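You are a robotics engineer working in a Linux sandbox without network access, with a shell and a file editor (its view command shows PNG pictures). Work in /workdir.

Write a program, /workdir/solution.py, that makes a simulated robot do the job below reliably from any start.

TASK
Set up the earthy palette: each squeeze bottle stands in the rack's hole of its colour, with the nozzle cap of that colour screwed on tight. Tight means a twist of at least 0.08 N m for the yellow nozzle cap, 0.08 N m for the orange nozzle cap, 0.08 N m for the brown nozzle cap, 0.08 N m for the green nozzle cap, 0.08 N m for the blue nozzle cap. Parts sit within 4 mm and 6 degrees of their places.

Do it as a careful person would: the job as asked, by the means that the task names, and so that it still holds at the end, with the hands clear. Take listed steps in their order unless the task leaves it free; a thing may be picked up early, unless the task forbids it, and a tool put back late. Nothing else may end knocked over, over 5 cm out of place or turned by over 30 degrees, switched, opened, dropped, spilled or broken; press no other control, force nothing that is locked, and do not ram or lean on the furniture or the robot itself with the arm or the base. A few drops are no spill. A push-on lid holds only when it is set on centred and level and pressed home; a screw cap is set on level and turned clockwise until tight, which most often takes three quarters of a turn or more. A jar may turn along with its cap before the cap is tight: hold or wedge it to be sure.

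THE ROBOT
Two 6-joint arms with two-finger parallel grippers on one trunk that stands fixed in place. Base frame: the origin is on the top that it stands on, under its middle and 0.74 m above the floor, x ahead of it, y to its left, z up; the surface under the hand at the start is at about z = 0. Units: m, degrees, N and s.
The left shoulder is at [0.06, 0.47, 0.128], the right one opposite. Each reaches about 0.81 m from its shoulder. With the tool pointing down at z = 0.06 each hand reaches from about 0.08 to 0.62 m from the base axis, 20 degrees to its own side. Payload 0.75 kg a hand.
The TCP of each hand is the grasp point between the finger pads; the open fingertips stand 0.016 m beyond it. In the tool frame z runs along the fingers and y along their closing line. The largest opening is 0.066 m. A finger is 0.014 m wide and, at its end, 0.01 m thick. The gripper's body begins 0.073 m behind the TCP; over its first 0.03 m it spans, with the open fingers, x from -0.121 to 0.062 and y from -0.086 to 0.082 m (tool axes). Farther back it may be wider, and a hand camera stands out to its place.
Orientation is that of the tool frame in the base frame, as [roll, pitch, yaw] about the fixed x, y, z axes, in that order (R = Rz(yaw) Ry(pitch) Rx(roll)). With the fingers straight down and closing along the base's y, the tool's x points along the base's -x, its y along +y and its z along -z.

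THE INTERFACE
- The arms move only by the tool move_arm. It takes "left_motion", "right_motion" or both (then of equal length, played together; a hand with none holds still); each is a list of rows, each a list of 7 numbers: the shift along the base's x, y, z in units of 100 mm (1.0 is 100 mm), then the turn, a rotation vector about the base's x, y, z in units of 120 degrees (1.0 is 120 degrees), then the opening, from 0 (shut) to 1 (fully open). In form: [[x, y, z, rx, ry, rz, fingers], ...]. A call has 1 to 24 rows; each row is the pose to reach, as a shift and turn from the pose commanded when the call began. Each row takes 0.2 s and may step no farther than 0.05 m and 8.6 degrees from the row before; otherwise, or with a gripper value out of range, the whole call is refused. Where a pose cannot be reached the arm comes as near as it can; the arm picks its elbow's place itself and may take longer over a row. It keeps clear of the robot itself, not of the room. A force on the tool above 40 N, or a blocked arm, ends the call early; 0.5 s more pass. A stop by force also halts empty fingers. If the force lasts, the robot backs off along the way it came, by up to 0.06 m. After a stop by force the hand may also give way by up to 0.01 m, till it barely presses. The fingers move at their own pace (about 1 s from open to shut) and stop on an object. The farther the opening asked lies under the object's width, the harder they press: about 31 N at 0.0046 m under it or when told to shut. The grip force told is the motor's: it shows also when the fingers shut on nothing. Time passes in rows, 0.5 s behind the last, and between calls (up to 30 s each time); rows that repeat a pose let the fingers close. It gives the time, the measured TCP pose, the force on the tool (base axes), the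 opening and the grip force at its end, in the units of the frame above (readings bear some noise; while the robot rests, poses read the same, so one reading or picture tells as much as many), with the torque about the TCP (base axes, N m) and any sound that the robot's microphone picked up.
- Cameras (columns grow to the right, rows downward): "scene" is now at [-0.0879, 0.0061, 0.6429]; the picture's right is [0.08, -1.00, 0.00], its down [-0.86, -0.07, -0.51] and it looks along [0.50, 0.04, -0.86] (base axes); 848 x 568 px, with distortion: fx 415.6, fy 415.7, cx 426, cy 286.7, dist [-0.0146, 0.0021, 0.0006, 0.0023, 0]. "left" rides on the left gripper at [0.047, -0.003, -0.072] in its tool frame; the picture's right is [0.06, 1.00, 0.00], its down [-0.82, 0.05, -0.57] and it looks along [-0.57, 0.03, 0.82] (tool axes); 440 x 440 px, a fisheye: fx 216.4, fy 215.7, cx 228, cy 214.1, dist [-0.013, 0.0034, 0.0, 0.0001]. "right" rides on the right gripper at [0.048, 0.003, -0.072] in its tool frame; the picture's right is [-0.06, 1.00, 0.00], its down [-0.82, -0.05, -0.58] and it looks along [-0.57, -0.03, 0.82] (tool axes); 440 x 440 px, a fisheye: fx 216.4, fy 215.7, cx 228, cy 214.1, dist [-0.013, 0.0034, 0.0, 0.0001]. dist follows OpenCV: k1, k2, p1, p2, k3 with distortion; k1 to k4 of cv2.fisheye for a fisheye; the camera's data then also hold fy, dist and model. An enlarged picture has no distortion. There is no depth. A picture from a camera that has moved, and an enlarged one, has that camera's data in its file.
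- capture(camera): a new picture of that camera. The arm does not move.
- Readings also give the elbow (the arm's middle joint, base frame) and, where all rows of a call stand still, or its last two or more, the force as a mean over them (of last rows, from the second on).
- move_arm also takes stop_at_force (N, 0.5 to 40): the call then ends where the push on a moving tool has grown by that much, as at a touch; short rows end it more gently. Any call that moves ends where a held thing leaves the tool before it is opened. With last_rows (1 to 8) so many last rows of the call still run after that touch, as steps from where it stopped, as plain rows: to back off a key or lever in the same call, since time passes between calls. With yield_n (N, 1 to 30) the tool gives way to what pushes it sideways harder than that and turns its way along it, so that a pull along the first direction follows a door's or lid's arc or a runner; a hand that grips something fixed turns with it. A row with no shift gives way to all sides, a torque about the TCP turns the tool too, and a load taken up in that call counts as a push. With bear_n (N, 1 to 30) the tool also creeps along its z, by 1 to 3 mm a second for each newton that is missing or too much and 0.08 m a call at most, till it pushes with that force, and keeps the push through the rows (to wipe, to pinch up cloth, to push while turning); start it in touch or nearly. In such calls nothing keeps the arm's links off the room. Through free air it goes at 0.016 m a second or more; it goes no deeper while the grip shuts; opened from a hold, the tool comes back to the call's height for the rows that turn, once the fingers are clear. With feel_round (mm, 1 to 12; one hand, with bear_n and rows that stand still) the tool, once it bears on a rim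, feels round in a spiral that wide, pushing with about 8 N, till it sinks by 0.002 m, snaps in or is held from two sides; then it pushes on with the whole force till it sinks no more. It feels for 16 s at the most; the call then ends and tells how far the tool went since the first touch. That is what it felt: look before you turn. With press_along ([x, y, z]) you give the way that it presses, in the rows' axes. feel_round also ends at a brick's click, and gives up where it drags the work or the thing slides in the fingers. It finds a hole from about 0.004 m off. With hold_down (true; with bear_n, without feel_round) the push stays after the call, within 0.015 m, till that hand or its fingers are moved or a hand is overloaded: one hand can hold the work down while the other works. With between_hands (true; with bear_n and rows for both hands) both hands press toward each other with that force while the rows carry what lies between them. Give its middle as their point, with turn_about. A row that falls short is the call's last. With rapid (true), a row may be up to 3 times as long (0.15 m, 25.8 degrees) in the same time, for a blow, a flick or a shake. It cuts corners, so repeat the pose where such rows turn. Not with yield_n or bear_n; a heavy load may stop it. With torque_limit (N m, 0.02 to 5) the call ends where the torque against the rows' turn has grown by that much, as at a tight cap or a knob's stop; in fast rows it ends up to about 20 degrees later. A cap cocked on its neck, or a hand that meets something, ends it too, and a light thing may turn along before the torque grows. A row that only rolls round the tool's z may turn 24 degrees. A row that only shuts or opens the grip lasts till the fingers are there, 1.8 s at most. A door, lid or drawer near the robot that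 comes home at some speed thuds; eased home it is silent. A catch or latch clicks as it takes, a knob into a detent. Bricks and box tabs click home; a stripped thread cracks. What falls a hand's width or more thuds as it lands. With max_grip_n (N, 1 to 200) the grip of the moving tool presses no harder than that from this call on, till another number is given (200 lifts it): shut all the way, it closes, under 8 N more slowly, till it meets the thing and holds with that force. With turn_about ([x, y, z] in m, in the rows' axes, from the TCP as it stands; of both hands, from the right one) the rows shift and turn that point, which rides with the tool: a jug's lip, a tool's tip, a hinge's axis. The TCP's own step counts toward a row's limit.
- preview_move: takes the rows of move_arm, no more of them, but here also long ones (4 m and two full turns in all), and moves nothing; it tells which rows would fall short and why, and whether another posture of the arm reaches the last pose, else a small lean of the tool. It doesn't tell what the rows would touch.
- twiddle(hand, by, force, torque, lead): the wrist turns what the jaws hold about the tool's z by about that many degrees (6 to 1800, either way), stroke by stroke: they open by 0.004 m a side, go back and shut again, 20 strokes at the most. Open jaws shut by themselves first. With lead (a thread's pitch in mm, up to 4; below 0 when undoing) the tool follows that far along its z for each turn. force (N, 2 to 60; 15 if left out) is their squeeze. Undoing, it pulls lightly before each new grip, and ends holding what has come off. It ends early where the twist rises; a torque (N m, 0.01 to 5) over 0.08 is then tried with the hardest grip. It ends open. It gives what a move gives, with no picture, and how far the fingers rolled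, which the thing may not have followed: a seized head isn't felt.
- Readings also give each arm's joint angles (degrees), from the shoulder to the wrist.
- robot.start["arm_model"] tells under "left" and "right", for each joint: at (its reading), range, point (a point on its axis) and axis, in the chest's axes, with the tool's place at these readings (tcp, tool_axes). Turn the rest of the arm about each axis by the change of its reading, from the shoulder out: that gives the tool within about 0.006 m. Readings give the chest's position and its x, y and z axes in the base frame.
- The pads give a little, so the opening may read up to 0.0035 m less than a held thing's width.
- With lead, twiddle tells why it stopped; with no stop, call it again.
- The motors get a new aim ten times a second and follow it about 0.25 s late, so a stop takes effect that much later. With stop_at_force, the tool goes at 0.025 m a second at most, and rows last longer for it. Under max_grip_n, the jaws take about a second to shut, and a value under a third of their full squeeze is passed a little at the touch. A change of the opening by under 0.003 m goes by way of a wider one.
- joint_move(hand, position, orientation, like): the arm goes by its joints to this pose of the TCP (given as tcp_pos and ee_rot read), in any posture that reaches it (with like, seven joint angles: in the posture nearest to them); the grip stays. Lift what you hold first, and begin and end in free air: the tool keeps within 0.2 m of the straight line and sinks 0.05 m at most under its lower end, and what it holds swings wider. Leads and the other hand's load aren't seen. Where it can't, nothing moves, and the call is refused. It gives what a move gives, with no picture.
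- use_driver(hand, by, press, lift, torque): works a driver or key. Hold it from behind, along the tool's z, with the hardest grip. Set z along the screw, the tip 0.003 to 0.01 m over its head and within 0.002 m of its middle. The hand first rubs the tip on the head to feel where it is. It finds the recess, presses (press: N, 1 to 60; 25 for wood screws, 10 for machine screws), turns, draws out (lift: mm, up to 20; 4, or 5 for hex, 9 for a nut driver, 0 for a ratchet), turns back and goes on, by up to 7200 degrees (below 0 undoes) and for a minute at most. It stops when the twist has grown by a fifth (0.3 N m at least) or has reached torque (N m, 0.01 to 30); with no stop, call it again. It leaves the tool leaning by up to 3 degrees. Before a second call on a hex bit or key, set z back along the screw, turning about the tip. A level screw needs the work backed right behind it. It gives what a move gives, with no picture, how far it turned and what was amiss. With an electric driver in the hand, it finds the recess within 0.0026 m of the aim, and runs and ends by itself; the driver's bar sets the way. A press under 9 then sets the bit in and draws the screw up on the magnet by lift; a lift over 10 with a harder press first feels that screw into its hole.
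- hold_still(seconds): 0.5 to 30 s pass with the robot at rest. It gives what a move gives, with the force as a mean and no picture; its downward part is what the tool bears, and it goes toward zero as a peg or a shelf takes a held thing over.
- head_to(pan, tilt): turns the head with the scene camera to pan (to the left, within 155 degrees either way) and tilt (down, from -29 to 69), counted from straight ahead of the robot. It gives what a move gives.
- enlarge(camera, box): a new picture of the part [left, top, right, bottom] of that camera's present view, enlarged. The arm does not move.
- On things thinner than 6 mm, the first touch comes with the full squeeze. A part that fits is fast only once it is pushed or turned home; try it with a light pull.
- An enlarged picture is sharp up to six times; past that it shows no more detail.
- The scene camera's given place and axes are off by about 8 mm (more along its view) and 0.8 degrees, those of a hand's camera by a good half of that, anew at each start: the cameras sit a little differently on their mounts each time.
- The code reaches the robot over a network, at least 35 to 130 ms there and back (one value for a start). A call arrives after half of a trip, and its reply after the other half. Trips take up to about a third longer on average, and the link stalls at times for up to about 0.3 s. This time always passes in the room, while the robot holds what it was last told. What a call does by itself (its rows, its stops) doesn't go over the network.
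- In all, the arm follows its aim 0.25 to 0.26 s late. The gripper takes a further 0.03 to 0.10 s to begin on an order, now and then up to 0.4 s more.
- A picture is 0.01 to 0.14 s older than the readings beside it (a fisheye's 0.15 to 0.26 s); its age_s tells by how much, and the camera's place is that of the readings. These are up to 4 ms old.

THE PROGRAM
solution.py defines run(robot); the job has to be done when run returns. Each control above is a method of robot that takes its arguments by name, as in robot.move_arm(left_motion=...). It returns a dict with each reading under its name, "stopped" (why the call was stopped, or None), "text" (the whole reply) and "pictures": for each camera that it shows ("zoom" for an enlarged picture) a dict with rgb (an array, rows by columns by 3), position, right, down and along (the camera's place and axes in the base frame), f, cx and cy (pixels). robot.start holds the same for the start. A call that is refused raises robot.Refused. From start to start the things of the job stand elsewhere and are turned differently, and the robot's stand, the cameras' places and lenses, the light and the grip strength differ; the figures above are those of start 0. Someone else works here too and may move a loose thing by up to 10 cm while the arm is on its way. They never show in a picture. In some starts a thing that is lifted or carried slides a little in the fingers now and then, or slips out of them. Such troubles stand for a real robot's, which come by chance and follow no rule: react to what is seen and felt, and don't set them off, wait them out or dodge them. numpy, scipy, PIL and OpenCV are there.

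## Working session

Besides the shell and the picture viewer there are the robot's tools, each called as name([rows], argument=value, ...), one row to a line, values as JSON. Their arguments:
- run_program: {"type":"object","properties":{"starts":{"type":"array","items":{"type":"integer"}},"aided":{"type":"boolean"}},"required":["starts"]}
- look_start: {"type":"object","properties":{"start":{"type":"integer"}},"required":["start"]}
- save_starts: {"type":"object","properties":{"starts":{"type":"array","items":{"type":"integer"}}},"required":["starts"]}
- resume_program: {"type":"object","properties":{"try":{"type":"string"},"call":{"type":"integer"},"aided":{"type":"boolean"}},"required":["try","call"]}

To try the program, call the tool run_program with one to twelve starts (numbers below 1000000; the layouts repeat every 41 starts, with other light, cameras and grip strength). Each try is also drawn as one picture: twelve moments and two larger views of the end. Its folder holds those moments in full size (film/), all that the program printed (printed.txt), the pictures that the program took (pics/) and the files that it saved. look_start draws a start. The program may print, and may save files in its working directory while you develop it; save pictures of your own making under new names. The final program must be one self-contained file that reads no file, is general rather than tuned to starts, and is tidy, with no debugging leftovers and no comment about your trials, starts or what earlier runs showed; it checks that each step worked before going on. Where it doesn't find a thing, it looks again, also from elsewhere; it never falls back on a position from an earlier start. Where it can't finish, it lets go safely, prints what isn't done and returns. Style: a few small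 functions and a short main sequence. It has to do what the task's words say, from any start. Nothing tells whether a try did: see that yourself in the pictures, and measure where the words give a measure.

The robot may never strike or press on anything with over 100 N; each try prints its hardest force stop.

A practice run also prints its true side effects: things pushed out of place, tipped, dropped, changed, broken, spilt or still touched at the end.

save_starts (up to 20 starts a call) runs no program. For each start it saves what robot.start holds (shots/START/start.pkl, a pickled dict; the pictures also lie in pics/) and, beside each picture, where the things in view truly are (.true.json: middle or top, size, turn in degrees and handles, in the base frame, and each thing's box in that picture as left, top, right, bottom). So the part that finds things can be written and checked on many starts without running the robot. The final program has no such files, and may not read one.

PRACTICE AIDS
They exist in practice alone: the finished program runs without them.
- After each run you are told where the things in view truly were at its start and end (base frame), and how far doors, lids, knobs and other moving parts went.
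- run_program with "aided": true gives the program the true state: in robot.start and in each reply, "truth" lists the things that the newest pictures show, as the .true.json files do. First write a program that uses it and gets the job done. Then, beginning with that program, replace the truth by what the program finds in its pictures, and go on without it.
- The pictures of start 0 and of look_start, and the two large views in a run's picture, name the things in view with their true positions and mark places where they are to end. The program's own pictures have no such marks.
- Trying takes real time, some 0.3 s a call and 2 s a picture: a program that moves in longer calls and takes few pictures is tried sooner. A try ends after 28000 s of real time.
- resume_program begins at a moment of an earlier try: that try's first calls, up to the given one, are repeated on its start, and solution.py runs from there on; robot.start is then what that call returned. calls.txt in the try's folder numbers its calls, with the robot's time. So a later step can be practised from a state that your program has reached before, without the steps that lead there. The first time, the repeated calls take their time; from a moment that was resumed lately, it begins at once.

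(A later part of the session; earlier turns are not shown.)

```bash
cd /workdir/dev; cat p7.py p8.py p9.py
```

```text
# ---------------------------------------------------------------- planning

HOVER = 0.07
ANGLES = np.arange(-150, 151, 10)  # between the fingers and the axis of what they hold
Grasps = namedtuple("Grasps", "cost tool opening")  # arrays over arms and ANGLES
Move = namedtuple("Move", "cost thing arm grasp release target")


def clearance(cell, arm, joints, hand, things=None):
    """For each posture, the least gap to all else; everything but the fingers counts as 12 mm thicker."""
    balls = arm_balls(arm.side, joints, hand)
    upper, first = len(UPPER_BALLS), len(UPPER_BALLS) + len(FORE_BALLS)
    balls[:, :first + FINGERS.start, 3] += 0.012
    others = np.vstack([cell.robot_balls(arm), cell.thing_balls() if things is None else things])
    centres = balls[..., :3].reshape(-1, 3)
    gaps = np.concatenate([(cdist(part, others[:, :3]) - others[:, 3]).min(1) for part in np.array_split(centres, len(centres) // 2000 + 1)])
    gaps = np.min([gaps] + [box_gap(box, centres) for box in cell.boxes()], 0).reshape(balls.shape[:2])
    own = norm(balls[:, first:, None, :3] - balls[:, None, :upper, :3], axis=-1) - balls[:, None, :upper, 3]
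    gaps[:, first:] = np.minimum(gaps[:, first:], own.min(-1))
    return (gaps - balls[..., 3]).min(1)


def hand_and_load(arm):
    hand = hand_balls(max(arm.width, arm.opening))
    return np.vstack([hand, moved_balls(arm.hold, thing_balls(arm.held.shape))]) if arm.held else hand


def detours(side, joints):
    """A posture, and others with the tool raised and drawn in or pushed out."""
    tool = tool_at(side, joints)
    lift, out = grid((0.03, 0.08, 0.14), (0, -0.07, 0.07, 0.14))
    offsets = np.outer(lift, UP) + np.outer(out, turn(Z, joints[0])[:3, 0])
    others = np.clip(joints_for(side, within_reach(side, shift(*offsets.T) @ tool)), *LIMITS)
    return np.vstack([joints, others[np.abs(others - joints).max(1) < 70]])


def find_route(cell, arm, start, goal, hand):
    """The shortest way between postures that keeps well clear, else the clearest; None if all of them touch."""
    routes = [np.array([start, one, two, goal]) for one in detours(arm.side, start) for two in detours(arm.side, goal)]
    routes.sort(key=lambda route: norm(np.diff(route, axis=0)[:, :3], axis=1).sum())
    best, least = None, -0.02
    for route in routes:
        path = filled(route, 2.5)
        gaps = clearance(cell, arm, path, hand)
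        gone = np.r_[0, np.cumsum(norm(np.diff(place(tool_at(arm.side, path)), axis=0), axis=1))]
        spare = (gaps - np.minimum(np.minimum(gaps[0] + 0.1 * gone, gaps[-1] + 0.1 * (gone[-1] - gone)), 0.025)).min()
        if spare > least and gaps.min() > min(gaps[0], gaps[-1], 0.005) - 0.003:
            best, least = route, spare
        if least > -0.002:
            break
    return best


def travel(cell, arm, goal):
    route = find_route(cell, arm, arm.joints, goal, hand_and_load(arm))
    if route is None:
        raise Setback(f"there is no free way for the {arm.side} arm")
    arm.follow(route[1:], 0.7, 1.0)


def park(cell, arm):
    if np.abs(arm.joints - parked(arm.side)).max() > 6:
        travel(cell, arm, parked(arm.side))


def strain(joints):
    """A cost for postures near the ends of the joints' ranges."""
    return (((joints - LIMITS.mean(0)) / (LIMITS[1] - LIMITS.mean(0))) ** 4).sum(-1)


def rate_grasps(cell, thing, pose, angles=ANGLES, pitch=15):
    """For each arm and angle, the best way to have a thing between the fingers at a pose and to come from above."""
    shape = thing.shape
    things = np.vstack([cell.thing_balls(thing), moved_balls(pose, thing_balls(shape))])
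    size = (len(cell.arms), len(ANGLES))
    grasps = Grasps(np.full(size, np.inf), np.zeros(size + (4, 4)), np.zeros(size))
    angle, spin = grid(angles, np.arange(0, 360, pitch))
    tools = pose @ hand_pose(shape.pinch * UP, spin, angle)
    tilts = 180 - tilt_of(tools)
    for index, arm in enumerate(cell.arms):
        joints = joints_for(arm.side, within_reach(arm.side, shift(z=HOVER * np.linspace(0, 1, 3))[:, None] @ tools))
        usable = allowed(joints).all(0) & allowed(joints_for(arm.side, shift(z=0.02) @ tools))
        usable &= (np.abs(tools[:, 2, 1]) < 0.1) & (tilts < 65)
        for opening in (2 * shape.radius + 0.024, 2 * shape.radius + 0.01) if usable.any() else ():
            gaps = clearance(cell, arm, joints[:, usable].reshape(-1, 6), hand_balls(opening), things).reshape(3, -1).min(0)
            costs = 1 + (np.maximum(0.011 - gaps, 0) / 0.004) ** 2 + (tilts[usable] / 45) ** 2 + strain(joints[:, usable]).max(0)
            for which, gap, cost in zip(np.flatnonzero(usable), gaps, costs):
                slot = index, np.searchsorted(ANGLES, angle[which])
                if gap > -0.003 and cost < grasps.cost[slot]:
                    grasps.cost[slot], grasps.tool[slot], grasps.opening[slot] = cost, tools[which], opening
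            usable[usable] = gaps < 0.005
            if not usable.any():
                break
    return grasps


def tipping_back(grasps):
    """The grasps for setting down a cap, which may lean by 20 degrees: it drops back on to its foot."""
    steps = np.arange(3)[:, None]
    sources = np.arange(len(ANGLES)) - np.sign(ANGLES) * np.minimum(steps, np.abs(ANGLES) // 10)
    costs = grasps.cost[:, sources] + 1.5 * steps
    chosen = np.arange(len(costs))[:, None], sources[costs.argmin(1), np.arange(len(ANGLES))]
    return Grasps(costs.min(1), grasps.tool[chosen], grasps.opening[chosen])


def free_spots(cell, thing, room):
    """Level places, well spread, with some room round them."""
    x, y = grid(np.arange(0.1, 0.52, 0.015), np.arange(-0.42, 0.43, 0.015))
    points = np.c_[x, y, 0 * x + 0.035]
    balls = np.vstack([cell.robot_balls(), cell.thing_balls(thing)])
    gaps = np.min([(cdist(points, balls[:, :3]) - balls[:, 3]).min(1)] + [box_gap(box, points) for box in cell.boxes()[2:]], 0)
    usable = (gaps > room + 0.025) & (np.abs(cell.board_gap(points)) > room + 0.008)
    points[:, 2] = cell.floor_at(points)
    spots = []
    for point in points[usable][np.argsort(0.2 * np.abs(y[usable]) - np.minimum(gaps[usable], room + 0.05))]:
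        if all(norm(point - spot) > 0.045 + 0.2 * abs(point[1]) for spot in spots):
            spots.append(point)
    return spots


def plan_move(cell, thing, stages):
    """The first move of the cheapest way to bring a thing to its place by way of so many stops; None if there is none.

    At a stop it is stood up, so that it can be gripped anew, or with two stops also laid down turned round.
    """
    shape, holder = thing.shape, [arm for arm in cell.arms if arm.held == thing]
    stops = [cell.goal(thing)]
    if stages > 0:
        stops += [resting(shape, spot, 0, 0) for spot in free_spots(cell, thing, shape.radius)]
    if stages > 1:
        stops += [resting(shape, spot, heading(shoulder_of(side) - spot), lean) for spot in free_spots(cell, thing, shape.length / 2)
                  for side in SIDES if spot[1] * SIDES[side] > 0 for lean in shape.rests[1:]]
    takes = [rate_grasps(cell, thing, stops[0], ANGLES if shape is BOTTLE else [0])]
    takes += [rate_grasps(cell, thing, stop, pitch=30) for stop in stops[1:]]
    leaves = [tipping_back(take) if shape is CAP and stop is not stops[0] and tilt_of(stop) < 1 else take
              for stop, take in zip(stops, takes)]
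    take, leave = (np.array([grasps.cost for grasps in part]) for part in (takes, leaves))
    remaining = np.r_[0, np.full(len(stops) - 1, np.inf)]
    for _ in range(stages):
        remaining[1:] = (take[1:] + (leave + remaining[:, None, None]).min(0)).min((1, 2))
    if holder:
        first = holding(cell, holder[0])
        remaining = np.r_[np.inf, np.minimum(remaining[1:], 100)]
    else:
        first = rate_grasps(cell, thing, cell.loose[thing])
    totals = first.cost + leave + remaining[:, None, None]
    stop, *slot = np.unravel_index(totals.argmin(), totals.shape)
    grasp, release = (Grasps(*(part[tuple(slot)] for part in grasps)) for grasps in (first, leaves[stop]))
    return Move(totals.min(), thing, cell.arms[slot[0]], grasp, release, stops[stop]) if np.isfinite(totals.min()) else None


def holding(cell, arm):
    """The grasp that an arm already has, as the only one there is."""
    cost = np.full((len(cell.arms), len(ANGLES)), np.inf)
    angle = np.degrees(np.arctan2(arm.hold[0, 2], -arm.hold[2, 2]))
    cost[cell.arms.index(arm), np.abs(ANGLES + angle).argmin()] = 0
    return Grasps(cost, cost, cost)


def next_move(cell, things):
    """The easiest move that brings one of the things nearer to its place, or None."""
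    best = None
    for stages, good_enough in enumerate((9, 24, np.inf)):
        for thing in things:
            move = plan_move(cell, thing, stages)
            if move and (best is None or move.cost < best.cost):
                best = move
            if stages and best and best.cost < good_enough:
                break
        if best and best.cost < good_enough:
            break
    return best


# ---------------------------------------------------------------- handling

def hover_over(cell, arm, tool):
    """Go to above a tool pose and take a picture from there."""
    travel(cell, arm, joints_for(arm.side, within_reach(arm.side, shift(z=HOVER) @ tool)))
    return arm.look()


def descend(arm, tool, height, tolerance):
    """Come straight down to some height over a tool pose."""
    arm.settle(shift(z=HOVER - 0.01) @ tool, 0.003)
    arm.settle(shift(z=height) @ tool, tolerance)


def rise(arm):
    arm.line(shift(z=HOVER) @ arm.tool, learning=0.0)


def clamp(arm, thing):
    """Shut the fingers, and check that the thing is between them."""
    arm.grip(0)
    if abs(arm.width - 2 * thing.shape.radius + 0.001) > 0.003:
        raise Setback(f"the fingers did not close on the {thing.colour} {thing.shape.name}")


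def pick(cell, move):
    """Look at a loose thing from close by, grip it and lift it."""
    arm, thing, expected = move.arm, move.thing, cell.loose[move.thing]
    arm.opening = move.grasp.opening
    view = hover_over(cell, arm, move.grasp.tool)
    pose = locate(cell, view, thing, middle_of(thing.shape, expected), 0.025)
    if pose is None and not still_there(view, thing, expected):
        cell.forget(thing)
        raise Setback(f"the {thing.colour} {thing.shape.name} is no longer there")
    cell.loose[thing] = pose = expected if pose is None else pose
    change = step_between(expected, pose)
    if norm(change[:3]) > 0.015 or norm(change[3:]) > 15:
        raise Setback(f"the {thing.colour} {thing.shape.name} lies otherwise than expected")
    hold = inv(move.grasp.tool) @ expected
    descend(arm, pose @ inv(hold), 0, 0.0015)
    clamp(arm, thing)
    cell.forget(thing)
    arm.held, arm.hold = thing, hold
    rise(arm)


def check_hold(arm, view):
    """Measure how the held thing sits between the fingers; it then hides what is behind it."""
    thing, tool = arm.held, arm.tool
    swings = shift(z=PINCH) @ turn(Y, np.array([0, -6, 6, -12, 12, -20, 20, -30, 30])) @ shift(z=-PINCH)
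    fits = [fit_thing(view, thing, pose, (0.004, 0.001, 0.004, 1, 5, 1), tool)
            for pose in (tool @ arm.hold, match_colour(view, thing, tool @ swings @ arm.hold, 0.012)[0][2])]
    fit = max(fits, key=lambda one: one.share)
    if arm.width < 2 * thing.shape.radius - 0.005 or fit.share < 0.3:
        raise Setback(f"the {thing.colour} {thing.shape.name} does not sit well in the fingers")
    arm.hold = inv(tool) @ fit.pose
    view.blockers = np.vstack([view.blockers, moved_balls(fit.pose, thing_balls(thing.shape))])


def aligned(cell, arm, target, planned):
    """The tool pose nearest to a planned one that brings the held thing to a target."""
    axis = np.cross((planned @ arm.hold)[:3, 2], target[:3, 2])
    tool = nudge(np.r_[0, 0, 0, unit(axis) * np.degrees(np.arcsin(norm(axis)))]) @ planned
    tool = shift(*(place(target) - place(tool @ arm.hold))) @ tool
    joints = joints_for(arm.side, tool)
    if not np.isfinite(joints).all() or clearance(cell, arm, joints[None], hand_balls(arm.width))[0] < -0.006:
        raise Setback(f"the {arm.held.colour} {arm.held.shape.name} cannot be put down as it is held")
    return tool


def let_go(arm, opening):
    arm.grip(opening)
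    arm.held = None
    rise(arm)


def set_down(cell, move):
    """Put the held thing down on a free spot."""
    arm, thing, tool = move.arm, move.thing, move.release.tool
    check_hold(arm, hover_over(cell, arm, tool))
    if thing.shape is BOTTLE:
        tool = aligned(cell, arm, move.target, tool)
    middle, lean = middle_of(thing.shape, tool @ arm.hold), tilt_of(tool @ arm.hold)
    spot = middle_of(thing.shape, move.target) * [1, 1, 0] + UP * cell.floor_at(place(move.target))
    tool = shift(*(middle_of(thing.shape, resting(thing.shape, spot, 0, lean)) - middle)) @ tool
    descend(arm, tool, 0.008, 0.002)
    arm.line(shift(z=-0.001) @ tool, 0.15, 0.0)
    cell.loose[thing] = move.target
    let_go(arm, move.release.opening)


def sink(arm, tool, overlap):
    """Lower a part from just over its counterpart, each step only if the one before met no resistance."""
    for depth in (0.004, 0.008, overlap + 0.001):
        arm.line(shift(z=overlap - depth) @ tool, 0.2, 0.0)
        if place(arm.tool)[2] - place(tool)[2] > overlap - depth + 0.0026 + depth / 10:
            return False
    return True


def neck_of(cell, view, thing):
    """Where a cap sits when it is slipped over its bottle's neck, as a picture shows that."""
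    bottle = Thing(thing.colour, BOTTLE)
    view.blockers = np.vstack([view.blockers, cell.thing_balls(bottle)])
    fit = fit_thing(view, bottle, cell.goal(bottle), (0.001, 0.001, 0.0003, 1, 1, 1))
    if fit.share < 0.3:
        raise Setback(f"the {thing.colour} bottle is not seen in its hole")
    return fit.pose @ shift(z=BOTTLE.length - SLEEVE)


def fit_in(cell, move):
    """Put the held bottle into its hole, or slip the held cap over its bottle's neck."""
    arm, thing = move.arm, move.thing
    overlap, stray = (HOLE_DEPTH, 0.002) if thing.shape is BOTTLE else (SLEEVE, 0.001)
    view = hover_over(cell, arm, move.release.tool)
    for attempt in range(4):
        check_hold(arm, view)
        track_rack(cell, view)
        if norm(place(cell.goal(thing)) - place(move.target)) > 0.012:
            raise Setback("the rack has been moved")
        target = cell.goal(thing) if thing.shape is BOTTLE else neck_of(cell, view, thing)
        tool = aligned(cell, arm, target, move.release.tool)
        arm.settle(shift(z=HOVER - 0.01) @ tool, 0.003)
        for x, y in [(0, 0), *circle(stray, count=3)[:, :2] * (-1) ** attempt]:
            arm.settle(shift(x, y, overlap + 0.005) @ tool, 0.001)
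            if sink(arm, shift(x, y) @ tool, overlap):
                cell.placed.add(thing)
                return let_go(arm, move.release.opening)
        arm.line(shift(z=HOVER) @ tool)
        view = arm.look()
    raise Setback(f"the {thing.colour} {thing.shape.name} did not go into its place")


def carry_out(cell, move):
    if not move.arm.held:
        pick(cell, move)
    (fit_in if np.allclose(move.target, cell.goal(move.thing)) else set_down)(cell, move)


# ---------------------------------------------------------------- screwing on

CAP_OPENING, FULL_THREAD, TIGHT = 0.042, 720, 0.15


def plan_strokes(cell, cap):
    """The arm that can best turn a cap, its tool pose at the start of a stroke and the length of a stroke."""
    options, twists = [], np.arange(-160, 161, 10)
    for arm in cell.arms:
        joints = np.tile(joints_for(arm.side, hand_pose(place(cell.goal(cap)) + CAP.pinch * UP, 0)), (len(twists), 1))
        joints[:, 5] = twists
        if allowed(joints[0]):
            free = clearance(cell, arm, joints, hand_balls(CAP_OPENING), cell.thing_balls(cap)) > 0.003
            for run in np.split(np.arange(len(twists)), np.flatnonzero(np.diff(free)) + 1):
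                if free[run[0]] and len(run) > 3:
                    stroke = np.ptp(twists[run])
                    options.append((stroke - 30 * strain(joints[len(twists) // 2]), arm, tool_at(arm.side, joints[run[0]]), stroke))
    if not options:
        raise Setback(f"no hand has room to turn the {cap.colour} cap")
    return max(options, key=lambda option: option[0])[1:]


def stroke(arm, turned, room, force):
    """Turn a cap clockwise while bearing on it; gives how far it has turned in all, and whether it is tight."""
    arm.press(force)
    twists = [0]
    while room > 0 and min(twists[-2:]) < TIGHT:
        angle = min(room, max(FULL_THREAD - 40 - turned, 20))
        arm.spin(angle)
        turned, room = turned + angle, room - angle
        twists.append(arm.twist)
    arm.press(0)
    return turned, min(twists[-2:]) >= TIGHT


def tighten(cell, cap):
    """Screw a cap down; bearing on it keeps the bottle from turning along until the twist is well over what is asked."""
    arm, tool, room = plan_strokes(cell, cap)
    arm.opening = CAP_OPENING
    view = hover_over(cell, arm, tool)
    if not shows_in_place(cell, view, cap):
        cell.forget(cap)
        raise Setback(f"the {cap.colour} cap is not on its bottle")
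    seen = fit_thing(view, cap, cell.goal(cap), (0.002, 0.002, 0.0003, 1, 1, 1)).pose
    tool = shift(*(place(seen) - place(cell.goal(cap)))[:2]) @ tool
    descend(arm, tool, 0, 0.001)
    turned, tight = 0, False
    while not tight and turned < 2.5 * FULL_THREAD:
        if turned:
            arm.spin(-room)
            arm.settle(shift(z=-THREAD * min(turned / FULL_THREAD, 1)) @ tool, 0.001)
        clamp(arm, cap)
        turned, tight = stroke(arm, turned, room, 16 if turned < 1.2 * FULL_THREAD else 22)
        arm.grip(CAP_OPENING)
    rise(arm)
    if not tight:
        raise Setback(f"the {cap.colour} cap did not get tight")
    cell.tight.add(cap)


# ---------------------------------------------------------------- the job

def recover(cell):
    """After a setback: open a hand that holds nothing, lift it clear and park both arms."""
    for arm in cell.arms:
        if arm.held and arm.width < 2 * arm.held.shape.radius - 0.005:
            arm.held = None
        if np.abs(arm.joints - parked(arm.side)).max() > 6:
            if not arm.held and arm.opening == 0:
                arm.grip(min(arm.width + 0.015, WIDEST))
            if place(arm.tool)[2] < 0.2:
                rise(arm)
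            park(cell, arm)
    for arm in cell.arms:
        arm.anchor()


def next_step(cell):
    """Do the next thing that the job needs; False if there is nothing more that can be done."""
    held = [arm.held for arm in cell.arms if arm.held]
    slack = [thing for thing in THINGS if thing.shape is CAP and thing in cell.placed - cell.tight]
    bottles = [thing for thing in cell.loose if thing.shape is BOTTLE]
    caps = [thing for thing in cell.loose if thing.shape is CAP and Thing(thing.colour, BOTTLE) in cell.placed]
    if slack and not held:
        tighten(cell, slack[0])
        return True
    move = next_move(cell, held) if held else next_move(cell, bottles) or next_move(cell, caps)
    if move:
        carry_out(cell, move)
    return move is not None


def run(robot):
    cell = Cell(robot)
    calibrate(cell)
    sweeps = setbacks = 0
    for _ in range(70):
        try:
            for arm in cell.arms:
                park(cell, arm)
            survey(cell)
            if cell.missing() and sweeps < 3 and not any(arm.held for arm in cell.arms):
                sweeps += 1
                sweep(cell)
            if setbacks > 20 or not next_step(cell):
                break
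        except Setback as setback:
            print("Setback:", setback)
            setbacks += 1
            recover(cell)
    undone = [f"{thing.colour} {thing.shape.name}" for thing in THINGS if thing not in (cell.tight if thing.shape is CAP else cell.placed)]
    print("Not done: " + ", ".join(undone) if undone else "Done.")
```

```bash
cd /workdir/dev; cat harness.py build.py fake.py t6.py t8.py sv.py sv2.py dbg.py mont.py
```

```text
# ================================================================ HARNESS (development only)
import traceback, pickle
np.set_printoptions(precision=1, suppress=True, linewidth=200)
H = {"truth": {}, "clock": 0, "file": None, "cell": None}


def log(*a):
    print("%4.0f" % H["clock"], *a, file=H["file"], flush=True)


def tname(t):
    return f"{t.colour} {'squeeze bottle' if t.shape is BOTTLE else 'nozzle cap'}"


def short(t):
    return t.colour[:2] + t.shape.name[0].upper()


def terr(t, pose):
    tr = H["truth"].get(tname(t))
    if tr is None or pose is None:
        return "-"
    return f"{(carry(H.get('frame', np.eye(4)), middle_of(t.shape, pose)[None])[0] - tr['centre']) * 1000} tilt {tilt_of(pose):.0f}/{tr['tilt']}"


def rack_err(pose):
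    t = H["truth"].get("paint bottle rack")
    return "-" if t is None else step_between(shift(*t["centre"][:2], 0.048) @ turn(Z, t["yaw"]), pose) * [1e3, 1e3, 1e3, 1, 1, 1]


class Spy:
    def __init__(self, robot):
        self.robot, self.start, self.Refused = robot, robot.start, robot.Refused
        self.take(robot.start)

    def take(self, reply):
        H["clock"], H["reply"] = reply.get("clock", H["clock"]), reply
        H["fresh"] = {t["name"] for t in reply.get("truth") or []}
        for t in reply.get("truth") or []:
            H["truth"][t["name"]] = t
        if "sound" in reply["text"].lower() or "heard" in reply["text"].lower():
            log("SOUND", [l for l in reply["text"].split("\n") if "sound" in l.lower() or "heard" in l.lower()])
        if "short" in reply["text"].lower():
            log("SHORT", [l[:200] for l in reply["text"].split("\n") if "short" in l.lower()])
        return reply

    def __getattr__(self, name):
        H["calls"] = H.get("calls", 0) + 1
        return lambda **kw: self.take(getattr(self.robot, name)(**kw))


def wrap(name, after=None, before=None, owner=None):
    space = globals()
    inner = getattr(owner, name) if owner else space[name]

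    def outer(*a, **k):
        if before:
            before(*a, **k)
        r = inner(*a, **k)
        if after:
            after(r, *a, **k)
        return r
    setattr(owner, name, outer) if owner else space.__setitem__(name, outer)


def keep(view, **more):
    H["kept"] = H.get("kept", 0) + 1
    data = dict(view.__dict__, **more)
    data["rgb"] = data["rgb"].astype(np.uint8)
    for k in ("tones", "paints"):
        data.pop(k, None)
    data["truth"] = dict(H["truth"])
    pickle.dump(data, open("v%03d.pkl" % H["kept"], "wb"))
    return "v%03d" % H["kept"]


def cell_state(cell):
    return dict(rack=cell.rack, board=cell.board, leaflet=cell.leaflet, table=cell.table, loose={short(t): p for t, p in cell.loose.items()},
                placed=[short(t) for t in cell.placed], tight=[short(t) for t in cell.tight])


def after_cal(r, cell):
    log("  sightings", H["cal"])
    for c in [cell.head, *cell.arms]:
        log("  cal", c.name, c.errors * np.where(c.DOUBT < 0.1, 1000, 1), c.grey)
    t = H["truth"].get("paint bottle rack")
    if t:
        H["frame"] = shift(*(np.array([*t["centre"][:2], 0.048]) - place(cell.rack)))
    lf, bd = H["truth"].get("palette leaflet"), H["truth"].get("bottle work board")
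    log("  rack", rack_err(cell.rack), "board", bd and (place(cell.board) - bd["centre"]) * 1000, "leaflet", lf and (place(cell.leaflet) - lf["centre"]) * 1000, "table", cell.table.ravel() * 1000)


def on_sink(r, arm, tool, overlap):
    t = arm.held
    tr, tb = H["truth"].get(tname(t)), H["truth"].get(tname(Thing(t.colour, BOTTLE)))
    rel = "" if tr is None or t.shape is BOTTLE else f"true rel {(np.array(tr['centre']) - tb['centre']) * 1000} tilts {tr['tilt']} {tb['tilt']}"
    log("   sink", r, (place(arm.tool) - place(tool)) * 1000, rel)


wrap("calibrate", after_cal)
wrap("find_rack", lambda r, view, *a: log("  find_rack %.2f" % r.share, rack_err(r.pose)))
wrap("adjust", lambda r, cell, s: (H.update(cal=H.get("cal", "") + " %.2f:%.1f" % (s[-1][2].share, r.max())), keep(s[-1][1])))
wrap("locate", lambda r, cell, view, thing, point, reach: log("  locate", short(thing), terr(thing, r) if r is not None else "NONE", keep(view, what=short(thing), point=point, reach=reach, cell=cell_state(cell))))
wrap("carry_out", before=lambda cell, m: log("MOVE", short(m.thing), m.arm.side, "cost %.1f" % m.cost, "home" if np.allclose(m.target, cell.goal(m.thing)) else place(m.target) * 1000, "tilt %.0f" % (180 - tilt_of(m.release.tool)), "real %.0f" % (time.time() - H["t0"])))
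wrap("check_hold", lambda r, arm, view: log("   hold", terr(arm.held, arm.tool @ arm.hold), "pinch", place(arm.hold @ shift(z=arm.held.shape.pinch)) * 1000, arm.hold[:3, 2] * 57.3, keep(view, what=short(arm.held), tool=arm.tool, hold=arm.hold, cell=cell_state(H["cell"]))))
wrap("neck_of", lambda r, cell, view, t: log("   neck", terr(Thing(t.colour, BOTTLE), r @ shift(z=SLEEVE - BOTTLE.length)), "off hole", (place(r) - place(cell.goal(t))) * 1000, "rack", rack_err(cell.rack)))
wrap("sink", on_sink)
wrap("shows_in_place", lambda r, cell, view, t: log("   in place", short(t), r, keep(view, what=short(t), cell=cell_state(cell))))
wrap("spin", lambda r, arm, angle: angle > 0 and log("    spin %.0f tz %.2f" % (angle, arm.twist), H["reply"][arm.side + "_contact_force"], H["truth"].get(tname(H["cap"]), {}).get("centre")), owner=Arm)
wrap("tighten", before=lambda cell, cap: (H.update(cap=cap), log("TIGHTEN", short(cap))))
def on_recover(cell):
    log("RECOVER", traceback.format_exc().strip().split("\n")[-1][:250])
    H["setbacks"] = H.get("setbacks", 0) + 1
    if H["setbacks"] > MAX_SETBACKS:
        raise RuntimeError("too many setbacks")


MAX_SETBACKS = 5
wrap("recover", before=on_recover)
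wrap("sweep", before=lambda cell: log("SWEEP", [short(t) for t in cell.missing()]))
wrap("__init__", lambda r, cell, robot: H.update(cell=cell), owner=Cell)
job = run


def run(robot):
    H["file"], H["t0"] = open("log.txt", "w"), time.time()
    try:
        job(Spy(robot))
    except Exception:
        log(traceback.format_exc())
        print("CRASH", traceback.format_exc()[-300:])
    log("END real %.0f cpu %.0f calls %d" % (time.time() - H["t0"], time.process_time(), H["calls"]))
import glob,sys
s=''.join(open(f).read() for f in sorted(glob.glob('/workdir/dev/p[0-9].py'))).rstrip()+'\n'
open('/workdir/dev/main.py','w').write(s)
if len(sys.argv)>1: open('/workdir/solution.py','w').write(s+(open('/workdir/dev/harness.py').read() if sys.argv[1]=='dev' else ''))
from util import *
import main
class FakeArm:
    def __init__(s,side): s.side=side; s.joints=parked(side); s.width=s.opening=WIDEST; s.held=None; s.hold=None
def thing_of(k): return Thing(k.split()[0],BOTTLE if 'squeeze' in k else CAP)
def fake_cell(n):
    st,T=shot(n); c=Cell.__new__(Cell); c.arms=[FakeArm(s) for s in SIDES]
    c.rack=true_top(T['paint bottle rack']); c.loose={}; c.placed=set(); c.tight=set()
    lf=T['palette leaflet']['centre'] if 'palette leaflet' in T else [.57,0,0]
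    c.board=true_top(T['bottle work board']) if 'bottle work board' in T else shift(.306,-.03,.014)@turn(Z,-90)
    c.leaflet=shift(lf[0]-.0965,lf[1],0)@turn(Z,-90)@turn(X,62)
    b=place(c.board); c.table=np.array([[-.05,b[1]-.62],[b[0]+.365,b[1]+.62]])
    return c,T,st
def loadview(f):
    d=pickle.load(open(f,'rb')); v=View.__new__(View); v.__dict__.update(d); v.rgb=v.rgb.astype(np.float32); v.tones=np.log(v.rgb+10); return v
def unshort(k): return Thing([c for c in COLOURS if c[:2]==k[:2]][0],BOTTLE if k[2]=='B' else CAP)
def cell_from(st):
    c=Cell.__new__(Cell); c.arms=[FakeArm(s) for s in SIDES]; c.__dict__.update(st)
    c.loose={unshort(k):p for k,p in st['loose'].items()}; c.placed=set(map(unshort,st['placed'])); c.tight=set(map(unshort,st['tight'])); return c
from fake import *
import sys
rng=np.random.default_rng(int(sys.argv[3]) if len(sys.argv)>3 else 0)
for n in range(int(sys.argv[1]),int(sys.argv[2])):
    c,T,st=fake_cell(n); t0=time.time()
    for k,t in T.items():
        if 'squeeze' in k or 'nozzle' in k:
            th=thing_of(k); yaw=0
            if t['tilt']:
                for _ in range(50):
                    yaw=rng.uniform(0,360); P=shift(*t['centre'])@turn(Z,yaw)@turn(Y,t['tilt'])@shift(z=-th.shape.length/2)
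                    b=moved_balls(P,thing_balls(th.shape)); o=c.thing_balls()
                    if (c.board_gap(b[:,:3])-b[:,3]).min()>0 and (len(o)==0 or (cdist(b[:,:3],o[:,:3])-o[:,3]-b[:,3:]).min()>0.003): break
            c.loose[th]=shift(*t['centre'])@turn(Z,yaw)@turn(Y,t['tilt'])@shift(z=-th.shape.length/2)
    out=[]; far=max(min(norm((place(c.goal(t))-shoulder_of(s))[:2]) for s in SIDES) for t in THINGS)
    for it in range(30):
        bottles=[t for t in c.loose if t.shape is BOTTLE]; caps=[t for t in c.loose if t.shape is CAP and Thing(t.colour,BOTTLE) in c.placed]
        m=next_move(c,bottles) or next_move(c,caps)
        if not m: break
        a=m.arm; hv=lambda t: joints_for(a.side,within_reach(a.side,shift(z=HOVER)@t)); flag=''
        if find_route(c,a,a.joints,hv(m.grasp.tool),hand_balls(m.grasp.opening)) is None: flag+='!1'
        a.held=m.thing; a.hold=inv(m.grasp.tool)@c.loose[m.thing]; a.width=a.opening=2*m.thing.shape.radius; l0=tilt_of(c.loose[m.thing]); c.forget(m.thing)
        if find_route(c,a,hv(m.grasp.tool),hv(m.release.tool),hand_and_load(a)) is None: flag+='!2'
        a.held=None; home=np.allclose(m.target,c.goal(m.thing))
        if home: c.placed.add(m.thing)
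        else: c.loose[m.thing]=m.target
        if find_route(c,a,hv(m.release.tool),a.joints,hand_balls(m.release.opening)) is None: flag+='!3'
        if home and m.thing.shape is CAP:
            try: flag+='s%d'%plan_strokes(c,m.thing)[2] if plan_strokes(c,m.thing)[2]<320 else ''
            except Setback: flag+='!4'
            c.tight.add(m.thing)
        if not home or m.cost>8 or flag: out.append('%s%s%s%s:%.0f%s'%(m.thing.colour[:2],m.thing.shape.name[0].upper(),'_' if l0>5 else '','' if home else '>L' if tilt_of(m.target)>5 else '>',m.cost,flag))
    print(n,'%.0fs far %.3f'%(time.time()-t0,far),it,' '.join(out),'LEFT' if c.loose else '',[(t.colour,t.shape.name,place(p)[:2],heading(p[:3,2]).round()) for t,p in c.loose.items()] or '',flush=True)
from fake import *
import re
out=pickle.load(open('../runs/029_start15/prev.pkl','rb'))
for o in out[:4]: print(o[2][:420].replace('\n','|'))
c,T,st=fake_cell(15); c.boxes=lambda:[]
R=[]
for k,(side,Q,text) in enumerate(out):
    arm=c.arms[side=='right']; g=clearance(c,arm,Q,hand_balls(.06))*1000
    m=[int(x) for x in re.findall(r'row (\d+): the arm would meet',text)]
    f=min(m)-1 if m else len(Q)
    R.append((k%4<2,g[f-1] if f else 999,g[f] if f<len(Q) else -999,k,f,Q[min(f,len(Q)-1)]))
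for base in (1,0):
    print('base' if base else 'mast'); print(' '.join('%d:%.0f/%.0f'%(r[3],r[1],r[2]) for r in sorted(R,key=lambda r:-r[2]) if r[0]==base))
from fake import *
import sys
PAL=np.uint8([(0,220,240),(0,110,255),(20,40,90),(0,160,0),(255,0,0),(128,128,128),(170,200,210),(255,255,255)])
def show(f,z=2):
    v=loadview(f); c=cell_from(v.cell); th=unshort(v.what); pts=[]
    if hasattr(v,'hold'): P=v.tool@v.hold
    elif hasattr(v,'point'):
        b=v.blockers; P=locate(c,v,th,v.point,v.reach); v.blockers=b
    else: P=c.goal(th)
    if P is None:
        t=v.truth[f"{th.colour} {'squeeze bottle' if th.shape is BOTTLE else 'nozzle cap'}"]; P=shift(*t['centre'])@shift(z=-th.shape.length/2); print('NONE')
    o=carry(P,round_outline(th.shape,place(inv(P)@v.pose))[:,:3]); s=v.sees(o)
    return [draw(v,o[s],o[~s],z=z,gamma=.8),cv2.resize(PAL[v.paints],None,fx=z,fy=z,interpolation=0)]
if __name__=='__main__':
    d=sorted(glob.glob('/workdir/runs/'+sys.argv[1]+'*'))[-1]
    mont(sum((show(f'{d}/v{int(k):03d}.pkl') for k in sys.argv[2:]),[]),4 if len(sys.argv)>4 else 2,450 if len(sys.argv)>4 else 750)
from fake import *
import sys
def show(f,W=520):
    v=loadview(f); c=cell_from(v.cell); th=unshort(v.what)
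    if hasattr(v,'hold'): P=v.tool@v.hold; v.blockers=v.blockers[:28]
    else:
        t=v.truth[f"{th.colour} {'squeeze bottle' if th.shape is BOTTLE else 'nozzle cap'}"]; b=v.blockers
        P=locate(c,v,th,v.point,v.reach) if hasattr(v,'point') else c.goal(th); v.blockers=b
        if P is None: P=shift(*t['centre'])@shift(z=-th.shape.length/2)
        P=fit_thing(v,th,P,(.004,.004,.002,1.5,1.5,10)).pose
    o=moved_outline(P,round_outline(th.shape,place(inv(P)@v.pose))); s=v.sees(o[:,:3])
    mm=v.focal[0]/norm(middle_of(th.shape,P)-place(v.pose))/1000; reach=max(.8*mm,1.5)
    px,nr,fo=find_edges(v,v.tones,o,reach); u=v.project(o[:,:3]); good=fo&(abs(((u-px)*nr).sum(1))<reach/2)
    z=int(W/(np.ptp(u,axis=0).max()*1.25))+1
    im=draw(v,o[s&good],o[s&~good],o[~s],z=z,gamma=.7); m=((u.min(0)+u.max(0))/2*z).astype(int); h=int(np.ptp(u,axis=0).max()*z*.6)
    print(f[-8:],v.what,'mm %.1f'%mm,'%.2f'%good[s].mean())
    return im[max(0,m[1]-h):m[1]+h,max(0,m[0]-h):m[0]+h]
d=sorted(glob.glob('/workdir/runs/'+sys.argv[1]+'*'))[-1]
ims=[cv2.resize(show(f'{d}/v{int(k):03d}.pkl'),(520,520),interpolation=cv2.INTER_AREA) for k in sys.argv[2:]]
while len(ims)%3: ims.append(0*ims[0])
cv2.imwrite('/workdir/pics/a.png',np.vstack([np.hstack(ims[i:i+3]) for i in range(0,len(ims),3)]))
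from fake import *
import main,sys
mc,ft=main.match_colour,main.fit_thing
def m(v,th,*a):
    r=mc(v,th,*a); print(' match',[('%.0f'%(x[0]*1e6),'%.2f'%x[1],round(tilt_of(x[2])),round(heading(x[2][:3,2]))) for x in r[:5]]); return r
def f(v,th,p,*a):
    r=ft(v,th,p,*a); print(' fit %.2f'%r.share,(middle_of(th.shape,p)-tc)*1000,(middle_of(th.shape,r.pose)-tc)*1000,round(tilt_of(r.pose)),round(heading(r.pose[:3,2]))); return r
main.match_colour,main.fit_thing=m,f
d=sorted(glob.glob('/workdir/runs/'+sys.argv[1]+'*'))[-1]
for k in sys.argv[2:]:
    v=loadview(f'{d}/v{int(k):03d}.pkl'); c=cell_from(v.cell); th=unshort(v.what); c.loose.pop(th,None)
    t=v.truth[f"{th.colour} {'squeeze bottle' if th.shape is BOTTLE else 'nozzle cap'}"]; tc=np.array(t['centre']); print(k,v.what,t['tilt'],len(v.blockers))
    main.locate(c,v,th,v.point,v.reach)
import sys,glob,cv2,numpy as np
def mont(files,cols=3,w=560,out='/workdir/pics/a.png'):
    ims=[]
    for f in files:
        im=cv2.imread(f) if isinstance(f,str) else f
        h=int(w*.72); s=min(w/im.shape[1],h/im.shape[0]); im=cv2.resize(im,None,fx=s,fy=s,interpolation=cv2.INTER_AREA)
        t=np.zeros((h,w,3),np.uint8); t[:min(h,im.shape[0]),:min(w,im.shape[1])]=im[:h,:w]
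        if isinstance(f,str): cv2.putText(t,f.split('/')[-1][:-4],(4,16),0,.5,(255,255,0),1)
        ims.append(t)
    while len(ims)%cols: ims.append(0*ims[0])
    cv2.imwrite(out,np.vstack([np.hstack(ims[i:i+cols]) for i in range(0,len(ims),cols)]))
if __name__=='__main__':
    d=sorted(glob.glob('/workdir/runs/*'+(sys.argv[1] if len(sys.argv)>1 else '')))[-1]
    fs=[f for f in sorted(glob.glob(d+'/pics/*.png')) if '/000_' not in f]
    if len(sys.argv)>3: fs=[f for f in fs if int(sys.argv[2])<=int(f.split('/')[-1].split('_')[0])<=int(sys.argv[3])]
    mont(fs[:12],3 if len(fs)<=9 else 4,480 if len(fs)<=9 else 400)
```

View /workdir/start0/pics/000_scene.png

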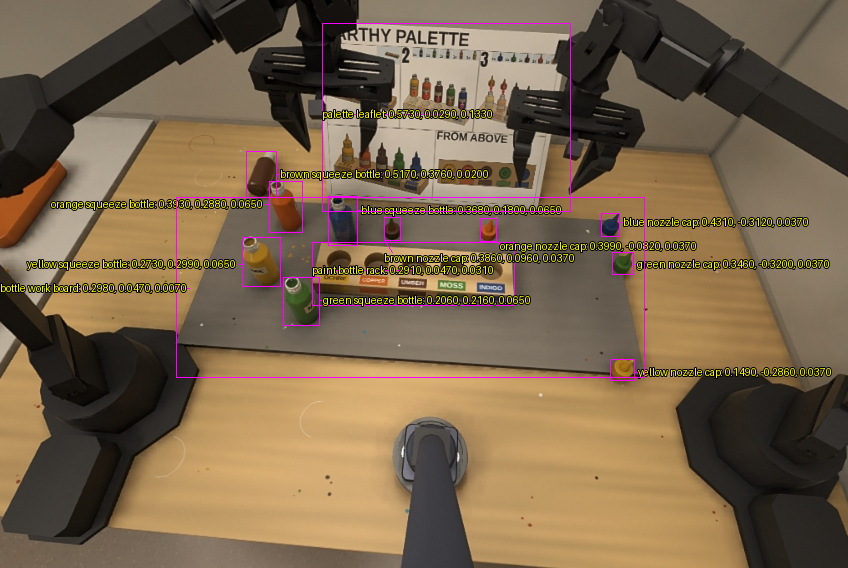

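```bash
cd /workdir/dev; cat util.py; cat ../solution.py; export OMP_NUM_THREADS=1; python t8.py
```

```text
import json,glob,pickle,time,cv2,numpy as np
from main import *
from mont import mont
np.set_printoptions(precision=2,suppress=True,linewidth=200)
def shot(n):
    T={}
    for f in glob.glob(f'/workdir/shots/{n}/pics/*.true.json'):
        for t in json.load(open(f))['things']: T[t['name']]=t
    return pickle.load(open(f'/workdir/shots/{n}/start.pkl','rb')),T
def loadpic(f):
    p=json.load(open(f+'.json')); p['rgb']=cv2.imread(f+'.png')[...,::-1].copy(); return p
def draw(v,*pts,z=1,gamma=1):
    im=cv2.resize((255*(v.rgb[...,::-1]/255)**gamma).astype(np.uint8),None,fx=z,fy=z,interpolation=cv2.INTER_CUBIC)
    for P,c in zip(pts,[(255,255,0),(255,0,255),(0,255,0),(0,0,255)]*9):
        for q in (v.project(P[:,:3]) if P.shape[1]>2 else P):
            if np.isfinite(q).all() and abs(q).max()<5000: cv2.circle(im,(int(round((q[0]+.5)*z-.5)),int(round((q[1]+.5)*z-.5))),1,c,-1)
    return im
def true_top(t): return shift(*t['centre'][:2],t['centre'][2]+t['size'][2]/2)@turn(Z,t['yaw'])
import sys,time,pickle; sys.path.insert(0,'/workdir/dev')
from main import *
def run(robot):
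    t0=time.time(); arms=[Arm(robot,s) for s in SIDES]; rng=np.random.default_rng(int(t0)%1000); out=[]
    for k in range(120):
        arm=arms[k%2]; Q=[]
        while len(Q)<1:
            if k%4<2: a=np.radians(rng.uniform(-110,40)*SIDES[arm.side]); r=rng.uniform(.1,.24); p=shoulder_of(arm.side)*[1,1,0]+[r*np.cos(a),r*np.sin(a),rng.uniform(.01,.14)]; d=-np.array([np.cos(a),np.sin(a),0]); 
            else: a=np.radians(rng.uniform(-20,100)*SIDES[arm.side]); r=.09; p=np.array([r*np.cos(a),r*np.sin(a),rng.uniform(.01,.14)]); d=-np.array([np.cos(a),np.sin(a),0])
            p=p*[0,0,1]+(shoulder_of(arm.side)*[1,1,0] if k%4<2 else 0)-d*np.linspace(.29,.07,12)[:,None]
            q=joints_for(arm.side,hand_pose(p,rng.uniform(0,360),rng.uniform(-50,50)*(rng.random()<.7)))
            n=np.cumprod(allowed(q)).sum()
            if n>=7: Q=q[:n]
        steps=step_between(tool_at(arm.side,arm.command),tool_at(arm.side,Q))
        try: r=robot.preview_move(**{arm.side+'_motion':np.c_[steps*np.repeat([10,1/120],3),np.full(len(Q),.9)].tolist()}); out.append((arm.side,Q,r['text']))
        except robot.Refused as e: out.append((arm.side,Q,'REF'+str(e)))
    pickle.dump(out,open('prev.pkl','wb')); print(int(t0)%10000,int(time.time())%10000)
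left hand would fall short: row 8, 9, 10, 11, 12 (row 8: the arm would meet the robot's body; short by 0.006 m and 0.0 degrees; no clear posture reaches the last pose from here)
right hand would fall short: row 8, 9, 10, 11 (row 8: the arm would meet the robot's body; short by 0.014 m and 0.0 degrees; no clear posture reaches the last pose from here)
every row is in reach
every row is in reach
base
57:41/28 5:38/20 93:35/18 17:35/17 9:33/15 85:26/15 100:29/13 1:30/13 44:31/12 76:29/11 33:28/9 72:28/8 16:25/7 60:26/7 96:25/7 104:17/6 77:21/5 89:17/2 12:21/2 29:20/1 105:18/-0 113:16/-2 36:16/-3 92:7/-5 41:11/-8 97:10/-9 32:6/-11 45:8/-12 80:6/-13 28:6/-14 69:2/-16 101:3/-16 48:2/-17 21:-4/-17 108:2/-17 84:1/-17 68:3/-17 109:-2/-19 88:-9/-20 0:-3/-21 56:-2/-21 73:-8/-23 4:-5/-23 20:-6/-24 81:-6/-26 65:-14/-27 116:-16/-29 24:-14/-34 52:-23/-35 64:999/-36 8:-7/-999 13:-14/-999 25:-35/-999 37:-7/-999 40:-40/-999 49:-22/-999 53:-34/-999 61:-11/-999 112:-71/-999 117:-17/-999
mast
34:30/13 74:19/3 50:19/0 59:999/-4 18:-4/-15 95:3/-16 46:-3/-22 98:-9/-23 54:-9/-25 38:-9/-26 110:-26/-27 42:-10/-28 114:-12/-30 75:-13/-30 111:-16/-30 58:-15/-32 23:-17/-32 30:-19/-33 51:-24/-33 15:-21/-34 118:-15/-35 22:-21/-36 14:-21/-36 27:-19/-39 83:-27/-42 103:-28/-45 67:-29/-46 86:-27/-46 91:-27/-47 115:-30/-48 7:-39/-51 63:-33/-53 6:-41/-56 119:-41/-57 2:-24/-999 3:-6/-999 10:-12/-999 11:-25/-999 19:-29/-999 26:-11/-999 31:-33/-999 35:12/-999 39:6/-999 43:-45/-999 47:24/-999 55:-58/-999 62:-31/-999 66:-24/-999 70:-12/-999 71:-26/-999 78:-5/-999 79:-12/-999 82:23/-999 87:-11/-999 90:-31/-999 94:-20/-999 99:-8/-999 102:-22/-999 106:-36/-999 107:-43/-999
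```

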